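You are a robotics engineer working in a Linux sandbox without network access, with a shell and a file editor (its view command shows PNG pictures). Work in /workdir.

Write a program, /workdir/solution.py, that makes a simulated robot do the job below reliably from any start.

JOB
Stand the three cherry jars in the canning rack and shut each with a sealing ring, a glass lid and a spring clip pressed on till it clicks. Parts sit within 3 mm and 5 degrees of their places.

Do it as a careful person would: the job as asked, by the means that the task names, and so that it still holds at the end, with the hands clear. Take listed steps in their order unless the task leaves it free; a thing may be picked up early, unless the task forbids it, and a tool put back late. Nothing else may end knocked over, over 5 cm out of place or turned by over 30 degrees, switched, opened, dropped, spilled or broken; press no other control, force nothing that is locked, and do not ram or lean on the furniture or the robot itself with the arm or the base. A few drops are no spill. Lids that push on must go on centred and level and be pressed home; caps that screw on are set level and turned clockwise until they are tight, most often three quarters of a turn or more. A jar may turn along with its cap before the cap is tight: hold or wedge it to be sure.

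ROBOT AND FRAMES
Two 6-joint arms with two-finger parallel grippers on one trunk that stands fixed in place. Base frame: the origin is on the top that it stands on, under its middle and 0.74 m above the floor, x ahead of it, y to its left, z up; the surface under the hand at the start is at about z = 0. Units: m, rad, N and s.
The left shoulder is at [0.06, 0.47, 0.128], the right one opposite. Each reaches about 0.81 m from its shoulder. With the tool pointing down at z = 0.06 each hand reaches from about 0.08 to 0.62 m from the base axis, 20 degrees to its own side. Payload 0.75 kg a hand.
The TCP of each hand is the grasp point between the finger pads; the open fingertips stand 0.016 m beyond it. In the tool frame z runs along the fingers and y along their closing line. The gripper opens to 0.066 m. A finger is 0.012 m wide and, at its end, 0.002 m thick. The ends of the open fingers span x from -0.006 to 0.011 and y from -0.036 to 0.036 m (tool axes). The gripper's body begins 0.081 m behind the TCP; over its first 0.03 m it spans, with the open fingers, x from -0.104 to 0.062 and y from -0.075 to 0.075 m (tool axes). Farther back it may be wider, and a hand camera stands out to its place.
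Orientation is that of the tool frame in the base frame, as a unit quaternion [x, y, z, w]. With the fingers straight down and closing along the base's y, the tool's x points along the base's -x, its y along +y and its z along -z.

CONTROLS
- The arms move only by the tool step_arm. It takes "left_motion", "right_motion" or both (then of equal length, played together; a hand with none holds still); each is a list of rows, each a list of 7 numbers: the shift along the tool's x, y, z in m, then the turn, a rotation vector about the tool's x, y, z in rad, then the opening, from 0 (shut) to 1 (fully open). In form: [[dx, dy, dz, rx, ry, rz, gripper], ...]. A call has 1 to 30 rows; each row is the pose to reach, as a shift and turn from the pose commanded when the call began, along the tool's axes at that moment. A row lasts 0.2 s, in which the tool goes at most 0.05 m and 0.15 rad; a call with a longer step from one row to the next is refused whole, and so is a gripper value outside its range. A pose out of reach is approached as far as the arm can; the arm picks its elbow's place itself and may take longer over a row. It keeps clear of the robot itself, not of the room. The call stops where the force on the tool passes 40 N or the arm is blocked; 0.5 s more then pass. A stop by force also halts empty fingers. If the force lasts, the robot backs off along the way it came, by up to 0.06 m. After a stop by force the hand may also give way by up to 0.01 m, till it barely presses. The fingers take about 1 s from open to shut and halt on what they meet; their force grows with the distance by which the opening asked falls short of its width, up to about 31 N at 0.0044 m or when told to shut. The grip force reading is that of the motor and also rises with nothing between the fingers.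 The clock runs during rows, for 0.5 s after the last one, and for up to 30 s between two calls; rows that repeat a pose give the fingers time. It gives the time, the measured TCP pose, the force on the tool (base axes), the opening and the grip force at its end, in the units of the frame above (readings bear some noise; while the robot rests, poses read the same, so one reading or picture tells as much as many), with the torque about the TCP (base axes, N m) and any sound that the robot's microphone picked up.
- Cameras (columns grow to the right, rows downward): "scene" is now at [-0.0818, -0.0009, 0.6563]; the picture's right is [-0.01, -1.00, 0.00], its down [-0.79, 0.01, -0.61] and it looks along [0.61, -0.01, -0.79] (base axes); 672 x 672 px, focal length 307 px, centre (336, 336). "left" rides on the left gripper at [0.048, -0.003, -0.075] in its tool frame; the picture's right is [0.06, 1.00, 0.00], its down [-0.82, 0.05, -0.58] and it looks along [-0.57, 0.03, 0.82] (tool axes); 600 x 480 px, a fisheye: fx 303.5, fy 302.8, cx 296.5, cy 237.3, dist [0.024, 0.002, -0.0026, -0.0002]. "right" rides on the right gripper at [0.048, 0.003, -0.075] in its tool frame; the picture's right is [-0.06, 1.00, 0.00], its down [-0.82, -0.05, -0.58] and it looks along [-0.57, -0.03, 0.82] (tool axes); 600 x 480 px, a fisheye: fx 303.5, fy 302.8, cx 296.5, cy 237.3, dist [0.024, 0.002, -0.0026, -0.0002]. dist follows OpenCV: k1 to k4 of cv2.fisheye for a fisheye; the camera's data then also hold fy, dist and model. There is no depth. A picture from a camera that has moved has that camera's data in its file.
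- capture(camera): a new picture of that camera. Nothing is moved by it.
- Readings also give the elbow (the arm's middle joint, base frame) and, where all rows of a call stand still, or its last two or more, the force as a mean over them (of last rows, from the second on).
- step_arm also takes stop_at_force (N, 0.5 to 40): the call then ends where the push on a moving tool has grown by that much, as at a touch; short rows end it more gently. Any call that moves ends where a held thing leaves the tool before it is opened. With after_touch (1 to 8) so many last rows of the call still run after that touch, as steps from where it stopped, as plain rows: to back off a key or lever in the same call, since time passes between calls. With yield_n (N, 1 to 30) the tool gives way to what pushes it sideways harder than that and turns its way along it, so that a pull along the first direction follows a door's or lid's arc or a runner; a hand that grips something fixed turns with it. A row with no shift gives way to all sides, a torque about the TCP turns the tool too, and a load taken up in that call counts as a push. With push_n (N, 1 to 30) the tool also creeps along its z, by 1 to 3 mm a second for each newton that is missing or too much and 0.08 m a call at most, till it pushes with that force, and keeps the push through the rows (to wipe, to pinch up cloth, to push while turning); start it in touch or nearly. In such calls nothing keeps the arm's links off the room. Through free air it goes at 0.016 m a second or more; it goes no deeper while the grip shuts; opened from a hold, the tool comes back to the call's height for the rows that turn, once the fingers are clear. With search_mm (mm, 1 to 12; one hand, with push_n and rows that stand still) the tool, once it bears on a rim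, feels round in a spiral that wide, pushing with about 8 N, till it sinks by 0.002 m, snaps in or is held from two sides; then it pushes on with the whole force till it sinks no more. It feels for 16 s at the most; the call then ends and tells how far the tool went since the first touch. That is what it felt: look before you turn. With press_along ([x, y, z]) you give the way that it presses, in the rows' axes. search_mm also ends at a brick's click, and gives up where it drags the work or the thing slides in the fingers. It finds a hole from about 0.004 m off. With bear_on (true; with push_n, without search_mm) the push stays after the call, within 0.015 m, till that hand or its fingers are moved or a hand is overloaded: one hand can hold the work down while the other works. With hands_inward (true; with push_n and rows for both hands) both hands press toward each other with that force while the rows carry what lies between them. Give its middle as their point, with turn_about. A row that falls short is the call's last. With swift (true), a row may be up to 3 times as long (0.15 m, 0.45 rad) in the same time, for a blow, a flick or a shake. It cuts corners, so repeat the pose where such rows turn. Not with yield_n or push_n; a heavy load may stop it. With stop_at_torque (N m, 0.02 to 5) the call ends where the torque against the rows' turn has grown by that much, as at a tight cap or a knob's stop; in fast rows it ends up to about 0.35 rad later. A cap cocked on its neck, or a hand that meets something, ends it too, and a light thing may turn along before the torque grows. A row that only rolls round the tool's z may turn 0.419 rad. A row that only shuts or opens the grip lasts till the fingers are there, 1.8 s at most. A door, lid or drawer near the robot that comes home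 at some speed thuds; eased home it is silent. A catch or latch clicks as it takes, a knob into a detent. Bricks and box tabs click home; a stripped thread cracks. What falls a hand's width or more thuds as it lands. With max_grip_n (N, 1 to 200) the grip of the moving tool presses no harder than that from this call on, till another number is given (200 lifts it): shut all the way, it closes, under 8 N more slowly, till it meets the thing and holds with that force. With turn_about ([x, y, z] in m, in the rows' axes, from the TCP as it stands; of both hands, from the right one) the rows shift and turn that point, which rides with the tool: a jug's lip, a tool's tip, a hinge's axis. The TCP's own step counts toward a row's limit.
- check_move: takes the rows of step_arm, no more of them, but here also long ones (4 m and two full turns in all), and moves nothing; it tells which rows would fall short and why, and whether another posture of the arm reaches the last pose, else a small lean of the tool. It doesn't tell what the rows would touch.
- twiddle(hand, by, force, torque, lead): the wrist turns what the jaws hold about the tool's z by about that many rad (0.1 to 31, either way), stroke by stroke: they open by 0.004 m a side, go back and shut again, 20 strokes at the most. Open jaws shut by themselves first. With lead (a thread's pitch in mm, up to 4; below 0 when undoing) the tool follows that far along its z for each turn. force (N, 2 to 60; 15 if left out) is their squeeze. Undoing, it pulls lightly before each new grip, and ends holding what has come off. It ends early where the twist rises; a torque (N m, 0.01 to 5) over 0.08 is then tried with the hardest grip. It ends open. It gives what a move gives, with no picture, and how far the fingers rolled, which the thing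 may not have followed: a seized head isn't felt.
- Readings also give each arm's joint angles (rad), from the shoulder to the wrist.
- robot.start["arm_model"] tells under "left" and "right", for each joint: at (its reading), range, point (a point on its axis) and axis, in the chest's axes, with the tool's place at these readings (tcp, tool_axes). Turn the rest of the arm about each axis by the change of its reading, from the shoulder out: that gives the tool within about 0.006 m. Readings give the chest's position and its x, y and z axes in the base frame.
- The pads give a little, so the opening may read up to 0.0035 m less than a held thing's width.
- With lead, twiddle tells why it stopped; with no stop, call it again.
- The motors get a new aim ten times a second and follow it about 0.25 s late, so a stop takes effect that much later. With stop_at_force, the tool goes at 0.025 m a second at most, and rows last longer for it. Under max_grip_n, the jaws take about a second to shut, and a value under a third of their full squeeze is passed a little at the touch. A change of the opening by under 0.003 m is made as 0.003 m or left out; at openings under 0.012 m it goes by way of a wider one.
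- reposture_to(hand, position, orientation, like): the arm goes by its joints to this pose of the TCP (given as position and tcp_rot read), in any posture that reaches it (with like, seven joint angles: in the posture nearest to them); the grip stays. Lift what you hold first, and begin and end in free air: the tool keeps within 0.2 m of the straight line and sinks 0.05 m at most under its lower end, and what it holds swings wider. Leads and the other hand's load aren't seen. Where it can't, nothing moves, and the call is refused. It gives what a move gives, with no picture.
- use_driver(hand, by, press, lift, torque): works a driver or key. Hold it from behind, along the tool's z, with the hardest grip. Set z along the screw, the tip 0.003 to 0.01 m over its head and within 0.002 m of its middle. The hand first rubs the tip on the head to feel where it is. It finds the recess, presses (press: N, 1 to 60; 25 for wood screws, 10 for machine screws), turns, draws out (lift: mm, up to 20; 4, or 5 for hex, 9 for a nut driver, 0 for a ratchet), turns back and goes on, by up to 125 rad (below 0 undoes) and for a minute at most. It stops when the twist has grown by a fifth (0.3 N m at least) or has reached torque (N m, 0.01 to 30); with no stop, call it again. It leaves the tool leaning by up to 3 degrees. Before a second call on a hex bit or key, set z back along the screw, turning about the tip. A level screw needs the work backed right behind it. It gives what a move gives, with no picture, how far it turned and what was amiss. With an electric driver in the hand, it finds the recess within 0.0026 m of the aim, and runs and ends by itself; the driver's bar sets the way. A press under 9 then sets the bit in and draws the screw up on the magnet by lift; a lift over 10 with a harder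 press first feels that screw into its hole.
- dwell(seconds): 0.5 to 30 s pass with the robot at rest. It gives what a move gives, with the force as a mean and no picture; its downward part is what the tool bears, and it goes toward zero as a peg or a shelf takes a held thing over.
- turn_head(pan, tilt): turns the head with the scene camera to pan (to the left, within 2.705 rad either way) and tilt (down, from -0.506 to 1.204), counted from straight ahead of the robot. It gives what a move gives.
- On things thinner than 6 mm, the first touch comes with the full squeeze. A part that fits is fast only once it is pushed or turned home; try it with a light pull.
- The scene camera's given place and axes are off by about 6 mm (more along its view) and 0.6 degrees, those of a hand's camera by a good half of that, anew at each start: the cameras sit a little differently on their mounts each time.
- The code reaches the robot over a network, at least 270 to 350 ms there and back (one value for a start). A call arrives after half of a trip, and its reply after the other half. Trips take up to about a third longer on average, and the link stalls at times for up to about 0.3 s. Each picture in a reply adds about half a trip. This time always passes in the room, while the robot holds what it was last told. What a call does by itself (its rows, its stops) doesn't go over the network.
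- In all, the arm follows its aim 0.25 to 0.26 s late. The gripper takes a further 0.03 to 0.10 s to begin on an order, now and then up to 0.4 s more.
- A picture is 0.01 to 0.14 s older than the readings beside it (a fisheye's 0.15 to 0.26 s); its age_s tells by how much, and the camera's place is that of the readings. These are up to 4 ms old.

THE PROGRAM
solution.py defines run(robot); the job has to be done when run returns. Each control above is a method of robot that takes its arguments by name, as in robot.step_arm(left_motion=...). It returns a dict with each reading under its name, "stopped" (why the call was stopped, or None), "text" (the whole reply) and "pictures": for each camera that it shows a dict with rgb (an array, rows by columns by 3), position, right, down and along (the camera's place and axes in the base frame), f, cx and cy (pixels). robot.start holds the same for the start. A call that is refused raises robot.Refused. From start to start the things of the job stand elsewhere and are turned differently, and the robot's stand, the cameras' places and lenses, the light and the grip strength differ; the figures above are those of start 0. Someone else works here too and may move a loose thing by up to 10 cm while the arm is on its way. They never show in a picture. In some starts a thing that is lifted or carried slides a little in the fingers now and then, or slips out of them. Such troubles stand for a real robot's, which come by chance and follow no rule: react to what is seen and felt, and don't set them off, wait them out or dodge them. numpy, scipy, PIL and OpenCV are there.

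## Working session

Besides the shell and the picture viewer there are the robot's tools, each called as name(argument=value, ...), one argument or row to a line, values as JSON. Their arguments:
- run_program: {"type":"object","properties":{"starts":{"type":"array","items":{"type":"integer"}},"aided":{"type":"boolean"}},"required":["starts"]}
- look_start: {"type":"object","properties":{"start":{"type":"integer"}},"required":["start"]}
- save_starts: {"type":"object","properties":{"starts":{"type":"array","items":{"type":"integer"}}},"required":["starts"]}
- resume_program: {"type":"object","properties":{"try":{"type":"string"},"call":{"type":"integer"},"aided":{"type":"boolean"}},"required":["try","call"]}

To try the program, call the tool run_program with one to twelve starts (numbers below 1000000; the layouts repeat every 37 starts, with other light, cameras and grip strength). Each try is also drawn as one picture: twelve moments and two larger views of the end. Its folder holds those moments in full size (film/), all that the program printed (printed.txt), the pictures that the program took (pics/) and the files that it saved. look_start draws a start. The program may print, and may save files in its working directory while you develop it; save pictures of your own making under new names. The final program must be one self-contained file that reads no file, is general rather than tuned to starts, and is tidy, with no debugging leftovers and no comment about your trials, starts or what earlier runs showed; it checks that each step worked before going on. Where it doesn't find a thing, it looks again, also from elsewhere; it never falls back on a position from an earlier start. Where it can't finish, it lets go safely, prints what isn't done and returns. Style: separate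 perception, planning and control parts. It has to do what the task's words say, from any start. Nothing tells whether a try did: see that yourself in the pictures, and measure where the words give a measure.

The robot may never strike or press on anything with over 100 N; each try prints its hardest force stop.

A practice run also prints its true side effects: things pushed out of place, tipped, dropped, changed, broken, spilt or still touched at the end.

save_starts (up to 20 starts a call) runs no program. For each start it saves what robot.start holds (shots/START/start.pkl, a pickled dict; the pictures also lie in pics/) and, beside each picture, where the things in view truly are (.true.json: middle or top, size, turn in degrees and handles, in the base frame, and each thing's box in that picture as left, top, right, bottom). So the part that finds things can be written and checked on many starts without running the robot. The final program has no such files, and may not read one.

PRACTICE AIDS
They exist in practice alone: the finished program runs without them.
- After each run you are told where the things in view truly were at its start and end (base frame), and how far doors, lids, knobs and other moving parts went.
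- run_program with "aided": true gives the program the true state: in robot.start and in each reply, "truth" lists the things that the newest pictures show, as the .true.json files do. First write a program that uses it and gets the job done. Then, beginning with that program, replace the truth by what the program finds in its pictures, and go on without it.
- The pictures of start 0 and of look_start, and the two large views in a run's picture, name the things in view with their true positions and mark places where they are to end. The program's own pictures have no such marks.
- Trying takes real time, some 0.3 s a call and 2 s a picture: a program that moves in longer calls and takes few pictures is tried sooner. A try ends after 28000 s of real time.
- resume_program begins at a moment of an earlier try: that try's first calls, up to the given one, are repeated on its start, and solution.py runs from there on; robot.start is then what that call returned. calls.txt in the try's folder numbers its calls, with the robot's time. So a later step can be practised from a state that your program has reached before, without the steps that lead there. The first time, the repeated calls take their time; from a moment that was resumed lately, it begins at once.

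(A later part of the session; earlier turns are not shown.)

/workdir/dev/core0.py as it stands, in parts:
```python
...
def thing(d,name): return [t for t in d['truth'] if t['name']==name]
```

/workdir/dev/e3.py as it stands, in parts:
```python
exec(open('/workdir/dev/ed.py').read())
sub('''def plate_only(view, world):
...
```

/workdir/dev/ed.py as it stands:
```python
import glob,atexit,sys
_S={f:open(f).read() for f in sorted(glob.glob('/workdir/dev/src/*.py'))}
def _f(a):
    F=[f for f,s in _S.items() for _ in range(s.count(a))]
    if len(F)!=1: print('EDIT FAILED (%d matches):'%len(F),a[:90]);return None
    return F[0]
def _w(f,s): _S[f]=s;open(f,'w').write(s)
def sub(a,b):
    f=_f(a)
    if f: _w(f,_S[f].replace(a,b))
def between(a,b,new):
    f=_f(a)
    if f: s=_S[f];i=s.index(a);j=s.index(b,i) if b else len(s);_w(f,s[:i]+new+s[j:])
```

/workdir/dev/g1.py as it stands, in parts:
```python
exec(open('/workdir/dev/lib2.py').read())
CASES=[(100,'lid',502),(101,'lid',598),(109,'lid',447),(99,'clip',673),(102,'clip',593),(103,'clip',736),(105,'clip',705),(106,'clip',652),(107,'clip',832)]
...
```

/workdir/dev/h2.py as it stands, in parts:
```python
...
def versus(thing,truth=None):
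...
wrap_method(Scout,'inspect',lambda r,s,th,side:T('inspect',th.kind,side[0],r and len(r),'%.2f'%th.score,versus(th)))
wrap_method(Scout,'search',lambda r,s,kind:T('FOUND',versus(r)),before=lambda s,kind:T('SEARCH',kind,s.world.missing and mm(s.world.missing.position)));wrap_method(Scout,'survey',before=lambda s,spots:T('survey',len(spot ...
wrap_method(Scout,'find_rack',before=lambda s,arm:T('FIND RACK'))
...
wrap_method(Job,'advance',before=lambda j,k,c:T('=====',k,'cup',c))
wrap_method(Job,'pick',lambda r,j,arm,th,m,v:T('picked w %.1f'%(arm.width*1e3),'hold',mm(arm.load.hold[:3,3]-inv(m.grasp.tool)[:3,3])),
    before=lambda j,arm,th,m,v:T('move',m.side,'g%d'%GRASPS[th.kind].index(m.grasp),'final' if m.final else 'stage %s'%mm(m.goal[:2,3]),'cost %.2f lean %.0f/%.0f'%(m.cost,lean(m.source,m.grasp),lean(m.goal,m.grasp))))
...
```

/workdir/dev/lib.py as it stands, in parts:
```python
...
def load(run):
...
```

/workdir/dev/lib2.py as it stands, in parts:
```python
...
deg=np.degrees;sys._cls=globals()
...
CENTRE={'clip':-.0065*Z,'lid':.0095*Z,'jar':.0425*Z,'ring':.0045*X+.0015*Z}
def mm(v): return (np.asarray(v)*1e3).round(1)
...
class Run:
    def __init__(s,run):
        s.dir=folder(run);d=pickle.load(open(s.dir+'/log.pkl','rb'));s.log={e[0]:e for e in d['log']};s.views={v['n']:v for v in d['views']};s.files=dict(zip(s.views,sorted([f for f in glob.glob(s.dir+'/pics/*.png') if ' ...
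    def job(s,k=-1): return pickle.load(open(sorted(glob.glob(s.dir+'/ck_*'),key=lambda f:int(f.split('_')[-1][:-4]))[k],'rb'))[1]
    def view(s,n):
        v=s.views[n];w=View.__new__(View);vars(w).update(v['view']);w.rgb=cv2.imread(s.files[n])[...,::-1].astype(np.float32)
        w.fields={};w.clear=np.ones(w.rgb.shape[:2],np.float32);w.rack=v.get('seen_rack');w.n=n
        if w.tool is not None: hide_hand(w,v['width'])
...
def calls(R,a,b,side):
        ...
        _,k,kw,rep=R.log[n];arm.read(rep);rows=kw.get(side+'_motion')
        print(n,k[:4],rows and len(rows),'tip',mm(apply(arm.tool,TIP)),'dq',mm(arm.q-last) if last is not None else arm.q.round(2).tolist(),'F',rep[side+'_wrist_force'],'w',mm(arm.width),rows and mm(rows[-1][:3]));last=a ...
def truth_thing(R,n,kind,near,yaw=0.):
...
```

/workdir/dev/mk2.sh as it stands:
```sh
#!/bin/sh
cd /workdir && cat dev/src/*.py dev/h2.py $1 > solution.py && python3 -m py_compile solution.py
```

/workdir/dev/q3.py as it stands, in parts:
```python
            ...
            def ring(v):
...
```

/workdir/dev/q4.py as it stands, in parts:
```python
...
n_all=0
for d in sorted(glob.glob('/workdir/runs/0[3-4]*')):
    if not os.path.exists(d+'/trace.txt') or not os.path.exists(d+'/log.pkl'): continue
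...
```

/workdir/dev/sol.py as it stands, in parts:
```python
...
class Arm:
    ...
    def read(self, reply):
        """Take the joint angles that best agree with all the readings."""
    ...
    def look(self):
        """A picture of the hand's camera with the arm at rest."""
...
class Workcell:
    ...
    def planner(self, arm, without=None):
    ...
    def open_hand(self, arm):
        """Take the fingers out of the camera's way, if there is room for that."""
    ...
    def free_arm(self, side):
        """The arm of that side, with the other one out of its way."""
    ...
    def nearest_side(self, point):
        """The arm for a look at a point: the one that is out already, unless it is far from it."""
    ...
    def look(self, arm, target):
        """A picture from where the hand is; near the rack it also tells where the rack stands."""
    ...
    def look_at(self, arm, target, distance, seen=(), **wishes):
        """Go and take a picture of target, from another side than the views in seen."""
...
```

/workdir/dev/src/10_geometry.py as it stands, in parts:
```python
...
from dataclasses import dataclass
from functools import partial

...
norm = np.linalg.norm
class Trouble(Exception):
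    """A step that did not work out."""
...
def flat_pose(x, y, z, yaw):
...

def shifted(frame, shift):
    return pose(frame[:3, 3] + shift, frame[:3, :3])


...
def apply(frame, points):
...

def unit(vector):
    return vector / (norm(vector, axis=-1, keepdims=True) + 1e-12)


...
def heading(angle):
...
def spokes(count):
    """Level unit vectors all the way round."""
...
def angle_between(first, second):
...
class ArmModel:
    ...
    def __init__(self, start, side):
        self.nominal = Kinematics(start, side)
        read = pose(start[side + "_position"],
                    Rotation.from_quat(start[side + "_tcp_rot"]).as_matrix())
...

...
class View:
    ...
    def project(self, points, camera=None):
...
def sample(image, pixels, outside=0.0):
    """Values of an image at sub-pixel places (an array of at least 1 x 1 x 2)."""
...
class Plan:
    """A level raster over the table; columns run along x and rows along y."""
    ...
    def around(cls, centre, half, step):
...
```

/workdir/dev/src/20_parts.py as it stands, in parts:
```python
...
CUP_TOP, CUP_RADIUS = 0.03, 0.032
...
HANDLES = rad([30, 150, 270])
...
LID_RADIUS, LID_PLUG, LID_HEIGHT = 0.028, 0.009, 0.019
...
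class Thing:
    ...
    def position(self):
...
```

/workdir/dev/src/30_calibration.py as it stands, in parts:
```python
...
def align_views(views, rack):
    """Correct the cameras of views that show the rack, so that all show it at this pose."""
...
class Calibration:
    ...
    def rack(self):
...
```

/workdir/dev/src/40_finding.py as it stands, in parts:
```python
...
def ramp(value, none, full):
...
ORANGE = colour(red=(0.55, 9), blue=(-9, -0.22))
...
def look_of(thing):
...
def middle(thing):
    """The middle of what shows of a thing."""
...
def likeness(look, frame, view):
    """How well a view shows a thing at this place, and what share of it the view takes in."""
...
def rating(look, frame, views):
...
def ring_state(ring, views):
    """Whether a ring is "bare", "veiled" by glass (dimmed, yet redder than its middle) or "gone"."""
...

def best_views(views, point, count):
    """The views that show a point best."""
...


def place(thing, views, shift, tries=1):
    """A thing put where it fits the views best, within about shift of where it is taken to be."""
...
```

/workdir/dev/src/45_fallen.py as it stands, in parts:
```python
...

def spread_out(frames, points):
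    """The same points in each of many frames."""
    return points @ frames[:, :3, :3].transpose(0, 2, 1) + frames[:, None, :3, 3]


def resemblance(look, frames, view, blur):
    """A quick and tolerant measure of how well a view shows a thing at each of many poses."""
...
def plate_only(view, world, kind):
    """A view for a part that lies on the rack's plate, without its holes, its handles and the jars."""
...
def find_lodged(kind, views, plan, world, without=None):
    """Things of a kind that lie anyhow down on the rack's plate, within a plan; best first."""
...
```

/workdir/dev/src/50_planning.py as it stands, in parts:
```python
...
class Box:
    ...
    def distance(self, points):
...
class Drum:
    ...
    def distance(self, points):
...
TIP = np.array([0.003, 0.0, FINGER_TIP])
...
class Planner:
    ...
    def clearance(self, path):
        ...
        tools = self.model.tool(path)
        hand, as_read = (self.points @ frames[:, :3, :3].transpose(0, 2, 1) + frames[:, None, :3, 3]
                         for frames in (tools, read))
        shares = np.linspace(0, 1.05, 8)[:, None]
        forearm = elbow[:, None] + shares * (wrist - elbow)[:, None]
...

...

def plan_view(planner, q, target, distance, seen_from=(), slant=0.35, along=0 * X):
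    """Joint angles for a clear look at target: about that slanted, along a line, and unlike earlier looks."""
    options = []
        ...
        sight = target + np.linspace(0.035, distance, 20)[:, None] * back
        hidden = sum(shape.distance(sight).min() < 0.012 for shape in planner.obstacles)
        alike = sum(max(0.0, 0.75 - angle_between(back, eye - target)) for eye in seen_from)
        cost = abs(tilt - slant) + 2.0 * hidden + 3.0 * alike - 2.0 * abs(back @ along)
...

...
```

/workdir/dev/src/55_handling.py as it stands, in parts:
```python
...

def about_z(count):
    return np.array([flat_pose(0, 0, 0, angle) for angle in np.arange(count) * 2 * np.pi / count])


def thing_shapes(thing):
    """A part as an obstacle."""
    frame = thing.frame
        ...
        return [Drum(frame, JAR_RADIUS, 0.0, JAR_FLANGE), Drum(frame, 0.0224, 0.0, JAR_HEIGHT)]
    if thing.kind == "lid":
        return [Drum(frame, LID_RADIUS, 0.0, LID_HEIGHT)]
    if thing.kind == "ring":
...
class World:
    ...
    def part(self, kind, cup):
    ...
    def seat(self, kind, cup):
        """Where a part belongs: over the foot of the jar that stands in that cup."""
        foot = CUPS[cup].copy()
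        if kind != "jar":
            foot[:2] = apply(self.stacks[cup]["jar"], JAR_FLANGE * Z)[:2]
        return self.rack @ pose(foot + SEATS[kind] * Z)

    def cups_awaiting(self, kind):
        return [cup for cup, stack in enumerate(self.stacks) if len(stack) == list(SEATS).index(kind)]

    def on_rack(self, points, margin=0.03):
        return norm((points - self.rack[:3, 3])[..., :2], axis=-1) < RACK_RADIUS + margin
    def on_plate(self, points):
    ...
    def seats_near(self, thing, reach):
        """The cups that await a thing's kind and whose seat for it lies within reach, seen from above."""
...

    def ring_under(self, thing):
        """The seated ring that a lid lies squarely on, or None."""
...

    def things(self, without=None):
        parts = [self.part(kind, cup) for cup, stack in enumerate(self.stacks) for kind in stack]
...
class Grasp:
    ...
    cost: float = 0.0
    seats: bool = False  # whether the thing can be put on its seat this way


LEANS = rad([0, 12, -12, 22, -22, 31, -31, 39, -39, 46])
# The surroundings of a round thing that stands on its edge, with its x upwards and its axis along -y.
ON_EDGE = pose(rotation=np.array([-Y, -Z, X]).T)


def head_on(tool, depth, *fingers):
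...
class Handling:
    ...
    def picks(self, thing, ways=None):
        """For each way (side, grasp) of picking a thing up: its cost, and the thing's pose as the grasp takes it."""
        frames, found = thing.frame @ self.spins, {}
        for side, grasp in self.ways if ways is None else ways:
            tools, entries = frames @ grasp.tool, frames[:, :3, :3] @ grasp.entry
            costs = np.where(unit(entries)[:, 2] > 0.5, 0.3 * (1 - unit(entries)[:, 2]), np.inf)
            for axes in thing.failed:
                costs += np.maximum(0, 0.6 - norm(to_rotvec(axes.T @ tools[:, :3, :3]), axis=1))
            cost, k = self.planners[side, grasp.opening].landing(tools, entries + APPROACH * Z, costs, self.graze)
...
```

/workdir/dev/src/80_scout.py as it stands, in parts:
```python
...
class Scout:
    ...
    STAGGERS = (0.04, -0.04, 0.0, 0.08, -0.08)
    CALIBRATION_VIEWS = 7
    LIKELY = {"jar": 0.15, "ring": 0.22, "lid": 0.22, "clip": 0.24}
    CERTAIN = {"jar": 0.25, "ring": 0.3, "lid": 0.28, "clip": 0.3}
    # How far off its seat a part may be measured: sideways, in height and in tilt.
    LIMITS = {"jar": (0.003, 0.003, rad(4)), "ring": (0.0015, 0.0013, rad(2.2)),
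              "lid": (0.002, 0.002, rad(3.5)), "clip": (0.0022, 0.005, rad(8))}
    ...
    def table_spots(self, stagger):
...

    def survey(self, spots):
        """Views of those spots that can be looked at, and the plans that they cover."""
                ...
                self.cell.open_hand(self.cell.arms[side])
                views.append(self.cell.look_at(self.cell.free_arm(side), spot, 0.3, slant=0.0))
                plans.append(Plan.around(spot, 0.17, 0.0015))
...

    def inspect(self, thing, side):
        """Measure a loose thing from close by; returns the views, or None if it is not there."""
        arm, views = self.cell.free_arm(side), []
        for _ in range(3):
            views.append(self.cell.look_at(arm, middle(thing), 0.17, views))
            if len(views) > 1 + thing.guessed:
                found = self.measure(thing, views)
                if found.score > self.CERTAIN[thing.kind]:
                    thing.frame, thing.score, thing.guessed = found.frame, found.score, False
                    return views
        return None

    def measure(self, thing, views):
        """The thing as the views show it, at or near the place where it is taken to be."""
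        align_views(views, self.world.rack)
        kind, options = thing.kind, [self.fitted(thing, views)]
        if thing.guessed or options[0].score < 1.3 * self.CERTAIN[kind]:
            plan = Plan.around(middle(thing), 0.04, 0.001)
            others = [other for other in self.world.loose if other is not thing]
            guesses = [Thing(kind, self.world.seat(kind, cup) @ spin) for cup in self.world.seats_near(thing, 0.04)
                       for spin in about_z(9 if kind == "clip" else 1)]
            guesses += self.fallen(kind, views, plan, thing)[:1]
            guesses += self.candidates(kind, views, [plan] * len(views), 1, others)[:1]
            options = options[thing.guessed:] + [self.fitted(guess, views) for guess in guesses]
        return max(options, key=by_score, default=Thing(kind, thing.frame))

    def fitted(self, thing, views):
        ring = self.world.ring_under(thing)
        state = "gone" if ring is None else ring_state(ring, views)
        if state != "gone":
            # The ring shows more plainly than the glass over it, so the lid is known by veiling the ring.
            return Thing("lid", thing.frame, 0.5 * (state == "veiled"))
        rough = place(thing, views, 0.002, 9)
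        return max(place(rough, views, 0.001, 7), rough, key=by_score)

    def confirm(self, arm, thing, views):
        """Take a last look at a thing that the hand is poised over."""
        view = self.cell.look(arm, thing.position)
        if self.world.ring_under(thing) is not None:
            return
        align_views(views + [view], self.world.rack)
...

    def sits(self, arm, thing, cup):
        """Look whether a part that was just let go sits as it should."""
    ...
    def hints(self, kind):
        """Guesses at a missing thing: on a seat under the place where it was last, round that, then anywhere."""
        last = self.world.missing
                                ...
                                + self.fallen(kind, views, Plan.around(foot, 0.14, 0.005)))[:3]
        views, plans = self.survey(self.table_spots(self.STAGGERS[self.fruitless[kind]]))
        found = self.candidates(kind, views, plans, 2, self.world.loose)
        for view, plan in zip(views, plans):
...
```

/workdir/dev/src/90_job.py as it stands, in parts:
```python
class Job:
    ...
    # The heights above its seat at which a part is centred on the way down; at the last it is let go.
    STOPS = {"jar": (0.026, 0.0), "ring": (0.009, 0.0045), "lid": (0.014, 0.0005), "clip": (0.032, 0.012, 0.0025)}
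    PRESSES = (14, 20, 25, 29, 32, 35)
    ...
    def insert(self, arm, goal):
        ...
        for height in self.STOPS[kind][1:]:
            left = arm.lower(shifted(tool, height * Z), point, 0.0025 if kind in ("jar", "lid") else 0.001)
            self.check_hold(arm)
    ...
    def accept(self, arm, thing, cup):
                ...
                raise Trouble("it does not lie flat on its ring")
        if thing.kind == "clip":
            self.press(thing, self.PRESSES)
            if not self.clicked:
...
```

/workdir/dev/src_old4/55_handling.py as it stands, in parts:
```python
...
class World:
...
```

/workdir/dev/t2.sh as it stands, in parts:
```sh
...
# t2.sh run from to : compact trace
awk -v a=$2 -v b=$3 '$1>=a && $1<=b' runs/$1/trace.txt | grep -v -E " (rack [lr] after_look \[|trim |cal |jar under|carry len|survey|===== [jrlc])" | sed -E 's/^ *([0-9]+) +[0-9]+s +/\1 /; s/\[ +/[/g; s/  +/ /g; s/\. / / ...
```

View /workdir/v/a.png

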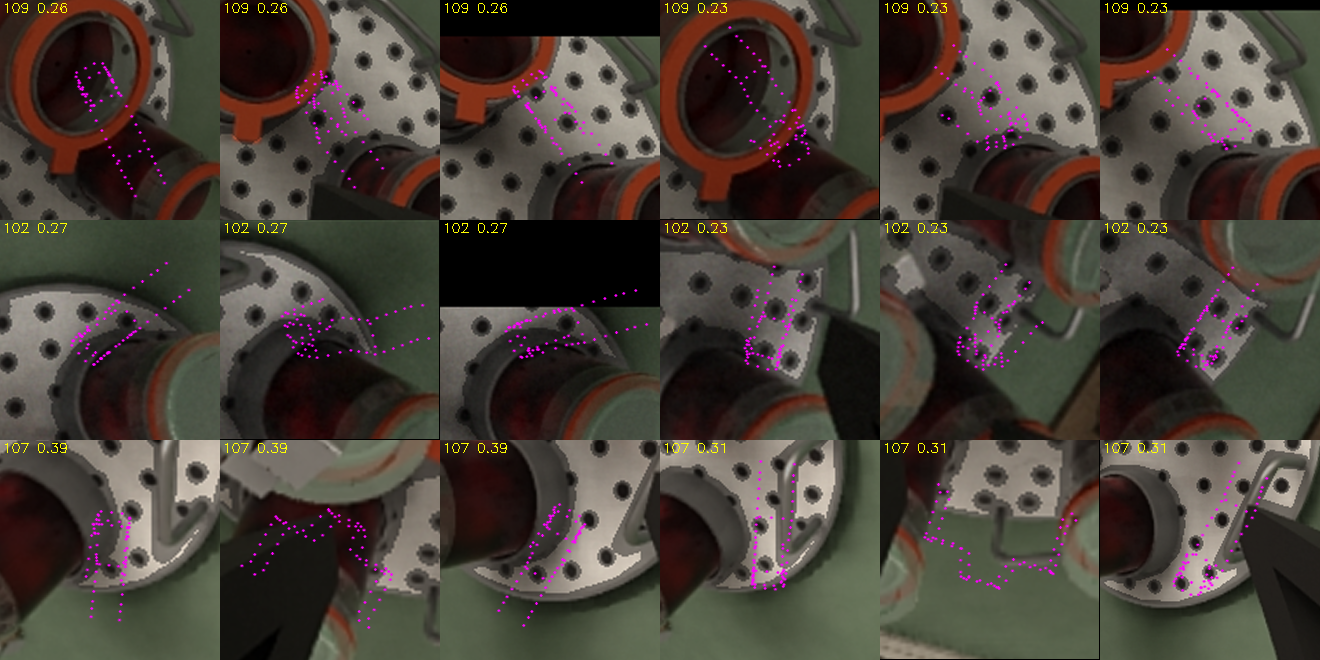

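```bash
cd /workdir/dev; cat > e4.py <<'E'
exec(open('/workdir/dev/ed.py').read())
# view planning
sub('''def plan_view(planner, q, target, distance, seen_from=(), slant=0.35, along=0 * X):
    """Joint angles for a clear look at target: about that slanted, along a line, and unlike earlier looks."""''',
'''def plan_view(planner, q, target, distance, seen_from=(), slant=0.35, along=0 * X, berth=0.014, apart=0.75):
    """Joint angles for a look at target.

    It is to be about that slanted, along a line, a berth wide of other things, and an angle apart from earlier looks.
    """''')
sub('''        hidden = sum(shape.distance(sight).min() < 0.012 for shape in planner.obstacles)
        alike = sum(max(0.0, 0.75 - angle_between''','''        hidden = sum(ramp(shape.distance(sight).min(), berth, 0.01) for shape in planner.obstacles)
        alike = sum(max(0.0, apart - angle_between''')
# ring tab
sub('''def best_views(views''','''def with_tab(ring, views):
    """A ring turned about its axis till its tab is where the views show one, if it is not there already."""
    frames = ring.frame @ about_z(72)
    tabs = spread_out(frames, np.array([(x, y, 0.002) for x in (0.033, 0.0355) for y in (-0.003, 0.0, 0.003)]))
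    orange, clear = (sum(sample(image(view), view.project(tabs)).mean(1) for view in views)
                     for image in (partial(field_of, feature=ORANGE), lambda view: view.clear))
    shown = orange / (clear + 0.5)
    return Thing("ring", frames[shown.argmax() if shown.max() > 0.15 + 1.5 * shown[0] else 0], ring.score)


def best_views(views''')
sub('''def about_z(count):
    return np.array([flat_pose(0, 0, 0, angle) for angle in np.arange(count) * 2 * np.pi / count])


''','')
sub('''def spread_out(frames, points):
    """The same points in each of many frames."""
    return points @ frames[:, :3, :3].transpose(0, 2, 1) + frames[:, None, :3, 3]


''','')
sub('''def unit(vector):''','''def spread_out(frames, points):
    """The same points in each of many frames."""
    return points @ frames[:, :3, :3].transpose(0, 2, 1) + frames[:, None, :3, 3]


def unit(vector):''')
sub('''def shifted(frame, shift):''','''def about_z(count):
    """Poses turned about z all the way round."""
    return np.array([flat_pose(0, 0, 0, angle) for angle in np.arange(count) * 2 * np.pi / count])


def shifted(frame, shift):''')
sub('''        hand, as_read = (self.points @ frames[:, :3, :3].transpose(0, 2, 1) + frames[:, None, :3, 3]
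                         for frames in (tools, read))
''','''        hand, as_read = spread_out(tools, self.points), spread_out(read, self.points)
''')
# lids over seats
between('    def ring_under(self','    def things(self','''    def cup_under(self, thing, reach=0.003):
        """The cup whose jar a lid lies on, no more than reach off its seat, or None."""
        return next(iter(self.seats_near(thing, reach)), None) if thing.kind == "lid" else None

''')
between('    def inspect(self','    def sits(self','''    def inspect(self, thing, side):
        """Measure a loose thing from close by; returns the views, or None if it is not there."""
        arm, views, wishes = self.cell.free_arm(side), [], self.CLOSE_BY
        if thing in self.world.lodged():
            wishes = self.BETWEEN_JARS
            self.cell.open_hand(arm)
        for _ in range(3):
            views.append(self.cell.look_at(arm, middle(thing), seen=views, **wishes))
            if len(views) > 1 + thing.guessed:
                found = self.measure(thing, views)
                if found.score > self.CERTAIN[thing.kind]:
                    thing.frame, thing.score, thing.guessed = found.frame, found.score, False
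                    return views
        return None

    def measure(self, thing, views):
        """The thing as the views show it, at or near the place where it is taken to be."""
        align_views(views, self.world.rack)
        kind, options = thing.kind, [self.fitted(thing, views)]
        if thing.guessed or options[0].score < 1.3 * self.CERTAIN[kind]:
            plan = Plan.around(middle(thing), 0.04, 0.001)
            others = [other for other in self.world.loose if other is not thing]
            guesses = [Thing(kind, self.world.seat(kind, cup) @ spin) for cup in self.world.seats_near(thing, 0.04)
                       for spin in about_z(9 if kind == "clip" else 1)]
            guesses += self.fallen(kind, views, plan, thing)[:1]
            guesses += self.candidates(kind, views, [plan] * len(views), 1, others)[:1]
            if thing in self.world.lodged():
                guesses += find_lodged(kind, views, plan, self.world, thing)[:1]
            options = options[thing.guessed:] + [self.fitted(guess, views) for guess in guesses]
        return max(options, key=by_score, default=Thing(kind, thing.frame))

    def fitted(self, thing, views):
        """A thing put where it fits the views best, and scored."""
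        cup = self.world.cup_under(thing)
        state = "gone" if cup is None else ring_state(self.world.part("ring", cup), views)
        if state != "gone":
            # The ring shows more plainly than the glass over it, so the lid is known by veiling the ring.
            return Thing("lid", self.world.seat("lid", cup), 0.5 * (state == "veiled"))
        views = self.prepared(thing, views)
        rough = self.adjusted(place(thing, views, 0.002, 9), views)
        return max(self.adjusted(place(rough, views, 0.001, 7), views), rough, key=by_score)

    def prepared(self, thing, views):
        """The views without what would mislead about a thing that lies among the jars."""
        lodged = thing.kind != "jar" and self.world.on_plate(middle(thing))
        return [plate_only(view, self.world, thing.kind) if lodged else view for view in views]

    def adjusted(self, thing, views):
        """What a fit of round lines gets wrong, put right: a ring's tab, and a lid that sinks into its jar."""
        if thing.kind == "ring":
            return with_tab(thing, views)
        cup = self.world.cup_under(Thing(thing.kind, shifted(thing.frame, 0.015 * Z)), 0.015)
        if cup is None:
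            return thing
        rim = apply(thing.frame, LID_RADIUS * spokes(12) + LID_PLUG * Z)
        sunk = self.world.seat("lid", cup)[2, 3] + LID_PLUG - rim[:, 2].min()
        frame = shifted(thing.frame, max(sunk, 0.0) * Z)
        return Thing("lid", frame, rating(look_of(thing), frame, views))

    def confirm(self, arm, thing, views):
        """Take a last look at a thing that the hand is poised over."""
        views = views + [self.cell.look(arm, thing.position)]
        cup = self.world.cup_under(thing)
        if cup is not None:
            # Taking the lid a little high keeps the fingertips off its ring.
            thing.frame = shifted(self.world.seat("lid", cup), 0.002 * Z)
            return
        align_views(views, self.world.rack)
        views = self.prepared(thing, views)
        seen = self.adjusted(place(thing, views, 0.001), views)
        score, share = likeness(look_of(seen), seen.frame, views[-1])
        if share > 0.3 and score < 0.4 * thing.score:
            raise Trouble("it has moved")
        thing.frame = seen.frame

''')
sub('''    CALIBRATION_VIEWS = 7
''','''    CALIBRATION_VIEWS = 7
    # Ways of looking at things.
    CLOSE_BY, FROM_ABOVE = {"distance": 0.17}, {"distance": 0.3, "slant": 0.0}
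    BETWEEN_JARS = {"distance": 0.21, "slant": 0.0, "berth": 0.04, "apart": 0.35}
''')
sub('''    def survey(self, spots):''','''    def survey(self, spots, wishes=FROM_ABOVE):''')
sub('''spot, 0.3, slant=0.0))''','''spot, **wishes))''')
sub('''        """Guesses at a missing thing: on a seat under the place where it was last, round that, then anywhere."""''',
'''        """Guesses at a missing thing: on a seat under its last place, round that, among the jars, then anywhere."""''')
sub('''        views, plans = self.survey(self.table_spots(self.STAGGERS[self.fruitless[kind]]))
''','''        if kind != "jar":
            gaps = apply(self.world.rack, 0.055 * heading(HANDLES) + CUP_TOP * Z)
            views, _ = self.survey([(self.cell.nearest_side(gap), gap) for gap in gaps], self.BETWEEN_JARS)
            align_views(views, self.world.rack)
            found = find_lodged(kind, views, Plan.around(self.world.rack[:3, 3], 0.1, 0.005), self.world)
            yield from [thing for thing in found if thing.score > self.LIKELY[kind]][:2]
        views, plans = self.survey(self.table_spots(self.STAGGERS[self.fruitless[kind]]))
''')
# job
sub('"lid": (0.014, 0.0005)','"lid": (0.014, 0.003)')
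sub('''point, 0.0025 if kind in ("jar", "lid") else 0.001)''','''point, 0.0025 if kind in ("jar", "lid") else 0.001)''')
between('''        if thing.kind == "lid":
            excess = self.press''','''        if thing.kind == "clip":
            self.press(thing, self.PRESSES)''','''        if thing.kind == "lid" and abs(self.press(thing, (8,))) > 0.003:
            raise Trouble("it does not lie flat on its ring")
''')
E
python3 e4.py; grep -n "ring_under\|def align_views" -A0 src/*; sed -n '/^def align_views/,/^$/p;/^def locate_rack/,/^$/p' src/30_calibration.py
```

```text
src/30_calibration.py:79:def align_views(views, rack):
def locate_rack(view, rack):
    """The rack's pose, near the given one, as its holes show it in a view; or None."""
    level = flat_pose(*rack[:2, 3], 0.0, bearing(rack[:, 0]))
    match = match_holes(view, level, 0.008, 0.025) or match_holes(view, level, 0.04, 0.125)
    if match is None:
        return None
    index, pixels, _ = match
    spread = np.array([0.05, 0.05, 0.001, 0.002, 0.002, 0.2])
    weight = np.sqrt(Calibration.HOLES_PER_VIEW / len(index)) / Calibration.PIXEL_NOISE
    fit = least_squares(lambda step: np.r_[step, weight * (view.project(
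        apply(level @ small_pose(step * spread), HOLES[index])) - pixels).ravel()], np.zeros(6))
    return level @ small_pose(fit.x * spread)

def align_views(views, rack):
    """Correct the cameras of views that show the rack, so that all show it at this pose."""
    for view in views:
        if view.rack is not None:
            view.camera, view.rack = rack @ inv(view.rack) @ view.camera, rack
```

```bash
cd /workdir/dev; export OMP_NUM_THREADS=1; cat > q5.py <<'E'
exec(open('/workdir/dev/lib2.py').read())
import os
out=[]
for d in sorted(glob.glob('/workdir/runs/0[3-4]*')):
    if not os.path.exists(d+'/trace.txt') or not os.path.exists(d+'/log.pkl'): continue
    try: L=pickle.load(open(d+'/log.pkl','rb'))
    except Exception as e: continue
    log={e[0]:e for e in L['log']}
    for l in open(d+'/trace.txt'):
        if ' move ' in l: side=l.split('move ')[1].split()[0]
        if 'picked w' in l:
            n=int(l.split()[0])
            if n in log and n-1 in log: out.append((norm(np.subtract(log[n][3][side+'_position'],log[n-1][3][side+'_position'])),log[n][3][side+'_wrist_force'][2],d[-14:],n,l.split()[4]))
print(len(out),mm(np.percentile([o[0] for o in out],[0,1,5,50,95,100])))
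for o in sorted(out)[:12]: print('%.1f'%(o[0]*1e3),*o[1:])
print();
for o in sorted(out,key=lambda o:o[1])[:6]: print('%.1f'%(o[0]*1e3),*o[1:])
E
python3 q5.py; cd ..; sh dev/t2.sh 044_start108 270 420 | grep -v -E "held 0" | head -42
```

```text
1369 [11.9 20.2 21.9 24.1 38.5 42.1]
11.9 -15.6 s/044_start108 524 7.3
15.6 -13.4 s/044_start106 888 13.1
17.6 -11.3 s/044_start108 362 4.2
18.3 -9.0 s/044_start110 523 55.8
18.5 -8.7 ns/036_start66 110 54.0
19.4 -6.9 ns/036_start73 305 54.8
19.5 -8.3 s/044_start106 729 56.4
19.5 -7.6 s/044_start106 702 55.4
19.5 -8.5 s/044_start103 120 53.8
19.8 -8.2 s/044_start110 671 55.8
19.8 -5.8 ns/038_start89 306 54.6
19.8 -8.8 ns/038_start90 154 54.2

11.9 -15.6 s/044_start108 524 7.3
15.6 -13.4 s/044_start106 888 13.1
20.3 -11.6 s/044_start108 660 4.4
17.6 -11.3 s/044_start108 362 4.2
23.7 -10.1 ns/037_start76 114 54.0
39.7 -10.0 uns/031_start0 107 54.0
270 inspect ring r 2 0.80 at [277 -195 22] tilt 1 err [-0.1 -0.3 -0.2] T(tilt 0 z [20 23])
270 move right g1 final cost 0.12 lean 11/12
276 lower [0.1 -0.4 -1 ]
277 shut w 9.0
278 picked w 9.0 hold [-0.1 0 -1 ]
280 TROUBLE injected drop at [-48 27]
282 TROUBLE it has fallen
282 SEARCH ring [264.9 -0.4 115.8]
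291 inspect ring r 3 0.47 at [238 -14 12] tilt 0 err [0.3 0 -0.3] T(tilt 180 z [10 13])
291 FOUND at [238 -14 12] tilt 0 err [0.3 0 -0.3] T(tilt 180 z [10 13])
291 ===== DISLODGE ring [-77 25 12] [2, 1, 2] at [238 -14 12] tilt 0 err [0.3 0 -0.3] T(tilt 180 z [10 13])
299 inspect ring l 2 0.76 at [238 -15 12] tilt 0 err [0.2 -0 -0.5] T(tilt 180 z [10 13])
301 move right g100 stage [120 -80] cost 2.71 lean 0/0
305 rack r after_look none
308 lower [-0.3 -0.7 -0.2]
309 shut w 8.8
311 TROUBLE the fingers did not close on it as they should
312 ===== DISLODGE ring [-77 25 12] [2, 1, 2] at [238 -15 12] tilt 0 err [0.2 -0 -0.4] T(tilt 180 z [10 13])
318 inspect ring r 2 0.75 at [237 -16 11] tilt 1 err [-0.2 -0.3 -0.8] T(tilt 180 z [10 13])
318 move right g100 stage [120 -80] cost 3.23 lean 1/0
322 rack r after_look none
324 lower [0.2 -0.6 -0.3]
325 shut w 8.6
327 TROUBLE the fingers did not close on it as they should
328 ===== DISLODGE ring [-78 25 12] [2, 1, 2] at [237 -16 12] tilt 1 err [-0.2 -0.2 -0.5] T(tilt 180 z [10 13])
334 inspect ring r 2 0.75 at [237 -15 12] tilt 1 err [-0.2 0.1 -0.5] T(tilt 180 z [10 13])
334 move right g100 stage [120 -80] cost 3.84 lean 1/0
338 rack r after_look none
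343 lower [-0.7 -0.6 -0.3]
344 shut w 8.4
346 TROUBLE the fingers did not close on it as they should
347 ===== DISLODGE ring [-77 25 12] [2, 1, 2] at [237 -15 12] tilt 1 err [-0.2 0.1 -0.4] T(tilt 180 z [10 13])
353 inspect ring r 2 0.75 at [237 -14 11] tilt 1 err [-0.6 -0.2 -0.9] T(tilt 180 z [10 13])
353 move right g100 stage [120 -80] cost 4.38 lean 1/0
357 rack r after_look none
360 lower [-0.7 -0 -0.1]
361 shut w 6.9
362 picked w 4.2 hold [-0 0 -0.1]
363 !! step_arm None stopped in row 14 (right hand): the held thing left the tool; the commanded pose is now the measured one
365 TROUBLE the right arm was stopped: stopped in row 14 (right hand): the held thing left the tool; the commanded pose is now the measured 
367 TROUBLE it has fallen
367 SEARCH ring [181.4 -9.9 71.8]
```

```bash
cd /workdir/dev; cat > e5.py <<'E'
exec(open('/workdir/dev/ed.py').read())
sub('''        frames, found = thing.frame @ self.spins, {}
''','''        frames, found = thing.frame @ self.spins, {}
        neighbours = [shape for shape in self.obstacles if shape.distance(middle(thing)) < 0.045]
''')
sub('''            for axes in thing.failed:
''','''            for shape in neighbours:
                costs[shape.distance(spread_out(tools, grasp.sweep)).min(1) < -0.002] = np.inf
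            for axes in thing.failed:
''')
sub('''    seats: bool = False  # whether the thing can be put on its seat this way
''','''    seats: bool = False  # whether the thing can be put on its seat this way

    @cached_property
    def sweep(self):
        """Points that the fingertips pass as they shut, where nothing else must get between them."""
        return np.array([TIP + (x, sign * width / 2, 0.0) for x in (-0.006, 0.0, 0.006) for sign in (-1, 1)
                         for width in np.linspace(self.width, self.opening, 4)[:-1]])
''')
sub('from functools import partial','from functools import cached_property, partial')
E
python3 e5.py; export OMP_NUM_THREADS=1; cat > g5.py <<'E'
exec(open('/workdir/dev/lib2.py').read())
def setup(run,ns):
    R=Run(run);V=[R.view(n) for n in ns];v=R.views[ns[-1]];J=R.job();W=J.world
    W.furniture['rack']=v['seen_rack'] if v.get('seen_rack') is not None else v['rack'];W.stacks=v['stacks'];W.loose=[Thing(*t) for t in v['loose']];W.missing=None
    return R,V,J,W,v
def err(R,n,th):
    T,t=truth_thing(R,n,th.kind,middle(th));return 'score %.2f err %s tilt %.0f (T %d)'%(th.score,mm(apply(th.frame,CENTRE[th.kind])-apply(T.frame,CENTRE[th.kind])),deg(angle_between(th.frame[:3,2],Z)),t['tilt'])
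def views_to(run,n,k):
    R=Run(run);return [m for m in R.views if m<=n][-k:]
for run,n,k,kind,p in (('044_start110',491,3,'lid',(.282,.047)),('044_start110',498,2,'lid',(.282,.047)),('044_start110',515,2,'lid',(.282,.047)),('044_start101',436,3,'lid',(.326,.05)),('044_start101',443,2,'lid',(.326,.05)),('044_start106',694,2,'lid',(.289,.039)),('044_start106',720,2,'lid',(.289,.039)),
    ('044_start104',288,3,'ring',(.308,.044)),('044_start104',295,2,'ring',(.308,.044)),('044_start104',319,2,'ring',(.164,.059)),('044_start105',832,2,'ring',(.333,-.033)),('044_start105',848,2,'ring',(.333,-.033))):
    R,V,J,W,v=setup(run,views_to(run,n,k));C=[t for t in W.loose if t.kind==kind];th=min(C,key=lambda t:norm(t.position[:2]-p))
    print(run,n,kind,'before',err(R,V[-1].n,th),'| after',err(R,V[-1].n,J.scout.measure(th,V)))
E
python3 g5.py
```

```text
Traceback (most recent call last):
  File "/workdir/dev/g5.py", line 13, in <module>
    print(run,n,kind,'before',err(R,V[-1].n,th),'| after',err(R,V[-1].n,J.scout.measure(th,V)))
                                                                        ~~~~~~~~~~~~~~~^^^^^^
  File "<string>", line 2268, in measure
  File "<string>", line 2289, in fitted
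  File "<string>", line 854, in place
  File "<string>", line 861, in best_fit
  File "<string>", line 861, in <genexpr>
  File "<string>", line 812, in rating
  File "<string>", line 803, in likeness
AttributeError: 'View' object has no attribute 'cluttered'
```

```bash
cd /workdir/dev; sed -i 's/w.fields={};w.clear=/w.cluttered=True;w.fields={};w.clear=/' lib2.py; export OMP_NUM_THREADS=1; python3 g5.py
```

```text
044_start110 491 lid before score 0.00 err [ 3.2  0.5 -6.2] tilt 2 (T 10) | after score 0.41 err [ 2.8 -0.  -5.2] tilt 4 (T 10)
044_start110 498 lid before score 0.00 err [ 3.   0.2 -5.2] tilt 4 (T 10) | after score 0.40 err [-1.9  5.  -3.5] tilt 9 (T 10)
044_start110 515 lid before score 0.00 err [ 8.2  6.4 -9. ] tilt 17 (T 20) | after score 0.49 err [0.9 0.2 0.2] tilt 17 (T 20)
044_start101 436 lid before score 0.00 err [-1.5  0.2 -1.5] tilt 13 (T 12) | after score 0.37 err [-0.9 -0.4 -1.2] tilt 12 (T 12)
044_start101 443 lid before score 0.00 err [-0.6 -0.7 -1.4] tilt 9 (T 12) | after score 0.43 err [-0.4 -0.3  0.6] tilt 11 (T 12)
044_start106 694 lid before score 0.00 err [-13.9 106.   -1.7] tilt 0 (T 0) | after score 0.24 err [-99.1  40.8   4.7] tilt 10 (T 0)
044_start106 720 lid before score 0.00 err [-14.7 105.  -14.4] tilt 12 (T 0) | after score 0.32 err [-17.  105.9   7.8] tilt 17 (T 0)
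044_start104 288 ring before score 0.00 err [-83.9 -50.1  -0.7] tilt 0 (T 0) | after score 0.74 err [0.4 0.3 0. ] tilt 1 (T 0)
044_start104 295 ring before score 0.00 err [8.5 1.9 0.1] tilt 1 (T 0) | after score 0.81 err [ 0.2  0.4 -0.8] tilt 1 (T 0)
044_start104 319 ring before score 0.00 err [ 4.6 -7.8 -0.3] tilt 0 (T 0) | after score 0.81 err [-0.7  0.9  0.5] tilt 0 (T 0)
044_start105 832 ring before score 0.00 err [1.5 8.  0.6] tilt 5 (T 5) | after score 0.47 err [-3.2  1.5  2.6] tilt 12 (T 5)
044_start105 848 ring before score 0.00 err [-1.1  6.   1.6] tilt 9 (T 5) | after score 0.80 err [-0.6 -0.1  0.2] tilt 5 (T 5)
```

```bash
cd /workdir; sed -i "s/before=lambda s,spots:T('survey',len(spots))/before=lambda s,spots,*w:T('survey',len(spots))/" dev/h2.py; sed -n '120,200p' dev/h2.py | cut -c1-220; cat >> dev/h2.py <<'E'
_fl=find_lodged
def find_lodged(kind,views,*a):
    r=_fl(kind,views,*a);T('  lodged?',kind,['s%.0f'%deg(angle_between(v.eye-middle(r[0]),Z)) for v in views] if r else '',*['| %.2f %s'%(t.score,versus(t)[:48]) for t in r[:2]]);return r
E
sh dev/mk2.sh dev/x32.py; awk 'length>120' dev/src/*.py
```

```text
        s=a.side
        for m,k,kw,rep in log:
            if m>n: break
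            if k=='reposture_to' and kw['hand']==s: a.aim=pose(kw['position'],Rotation.from_quat(kw['orientation']).as_matrix())
            if k=='step_arm' and s+'_motion' in kw: r=kw[s+'_motion'][-1];a.aim=a.aim@small_pose(np.array(r[:6]));a.opening=r[6]*FULL_OPENING
        a.read(robot.start)
    J.cell.parked=set()
    return J
def truth_near(kind,p): return min((t for t in SPY.truth if KIND.get(t['name'])==kind),key=lambda t:norm(p-np.array(t['centre'])),default=None)

def carried(path,p,start,goal):
    if p.bare<len(p.points):
        tools=p.model.tool(path);low=(tools[:,2,:3]@p.points[p.bare:].T).min(1)+tools[:,2,3]
        T('   carry len %.0f'%(norm(np.diff(tools[:,:3,3],axis=0),axis=1).sum()*1e3),'z',mm(low[np.linspace(0,len(low)-1,7).astype(int)]).round().astype(int))
wrap_method(Planner,'route',carried)

CAP=1150
DROP=dict(armed=False,row=None,arm=None)
def rng():
    if 'rng' not in DROP: DROP['rng']=np.random.default_rng(int(SPY.start['pictures']['scene']['rgb'].sum())%2**31)
    return DROP['rng']
def arm_drop(arm,corners,pace=.04):
    if DROP['armed'] and arm.load is not None:
        n=len(arm.timed(np.asarray(corners),pace));DROP.update(armed=False,arm=arm,row=min(n-1,int(rng().uniform(.1,1.2)*n)));T('   will drop at row',DROP['row'],'of',n)
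wrap_method(Arm,'travel',before=arm_drop)
def inject(kw):
    if DROP['row'] is None: return False
    arm=DROP['arm'];key=arm.side+'_motion';rows=kw[key];k=DROP['row']
    if k>=len(rows): DROP['row']-=len(rows);return False
    k=min(k,26);rows=[list(r) for r in (rows+[rows[-1]]*3)[:k+3]];arm.opening=min(FULL_OPENING,arm.width+.012)
    for r in rows[k+1:]: r[6]=arm.opening/FULL_OPENING
    kw[key]=rows;DROP['row']=None;return True
def tell_bugs(cls,name):
    f=getattr(cls,name)
    @functools.wraps(f)
    def g(*a,**k):
        try: return f(*a,**k)
        except Trouble: raise
        except Exception: T('BUG');traceback.print_exc(file=TR);traceback.print_exc(file=sys.stdout);raise
    setattr(cls,name,g)
for _c,_n in((Job,'advance'),(Job,'let_go'),(Scout,'explore')): tell_bugs(_c,_n)
wrap_method(Job,'dislodge',before=lambda j,th:(T('===== DISLODGE',th.kind,mm(inv(j.world.rack)[:3,:3]@(middle(th)-j.world.rack[:3,3])).round(),[len(s) for s in j.world.stacks],versus(th)),checkpoint('dis_%d'%SPY.n)))
tell_bugs(Job,'dislodge')
```

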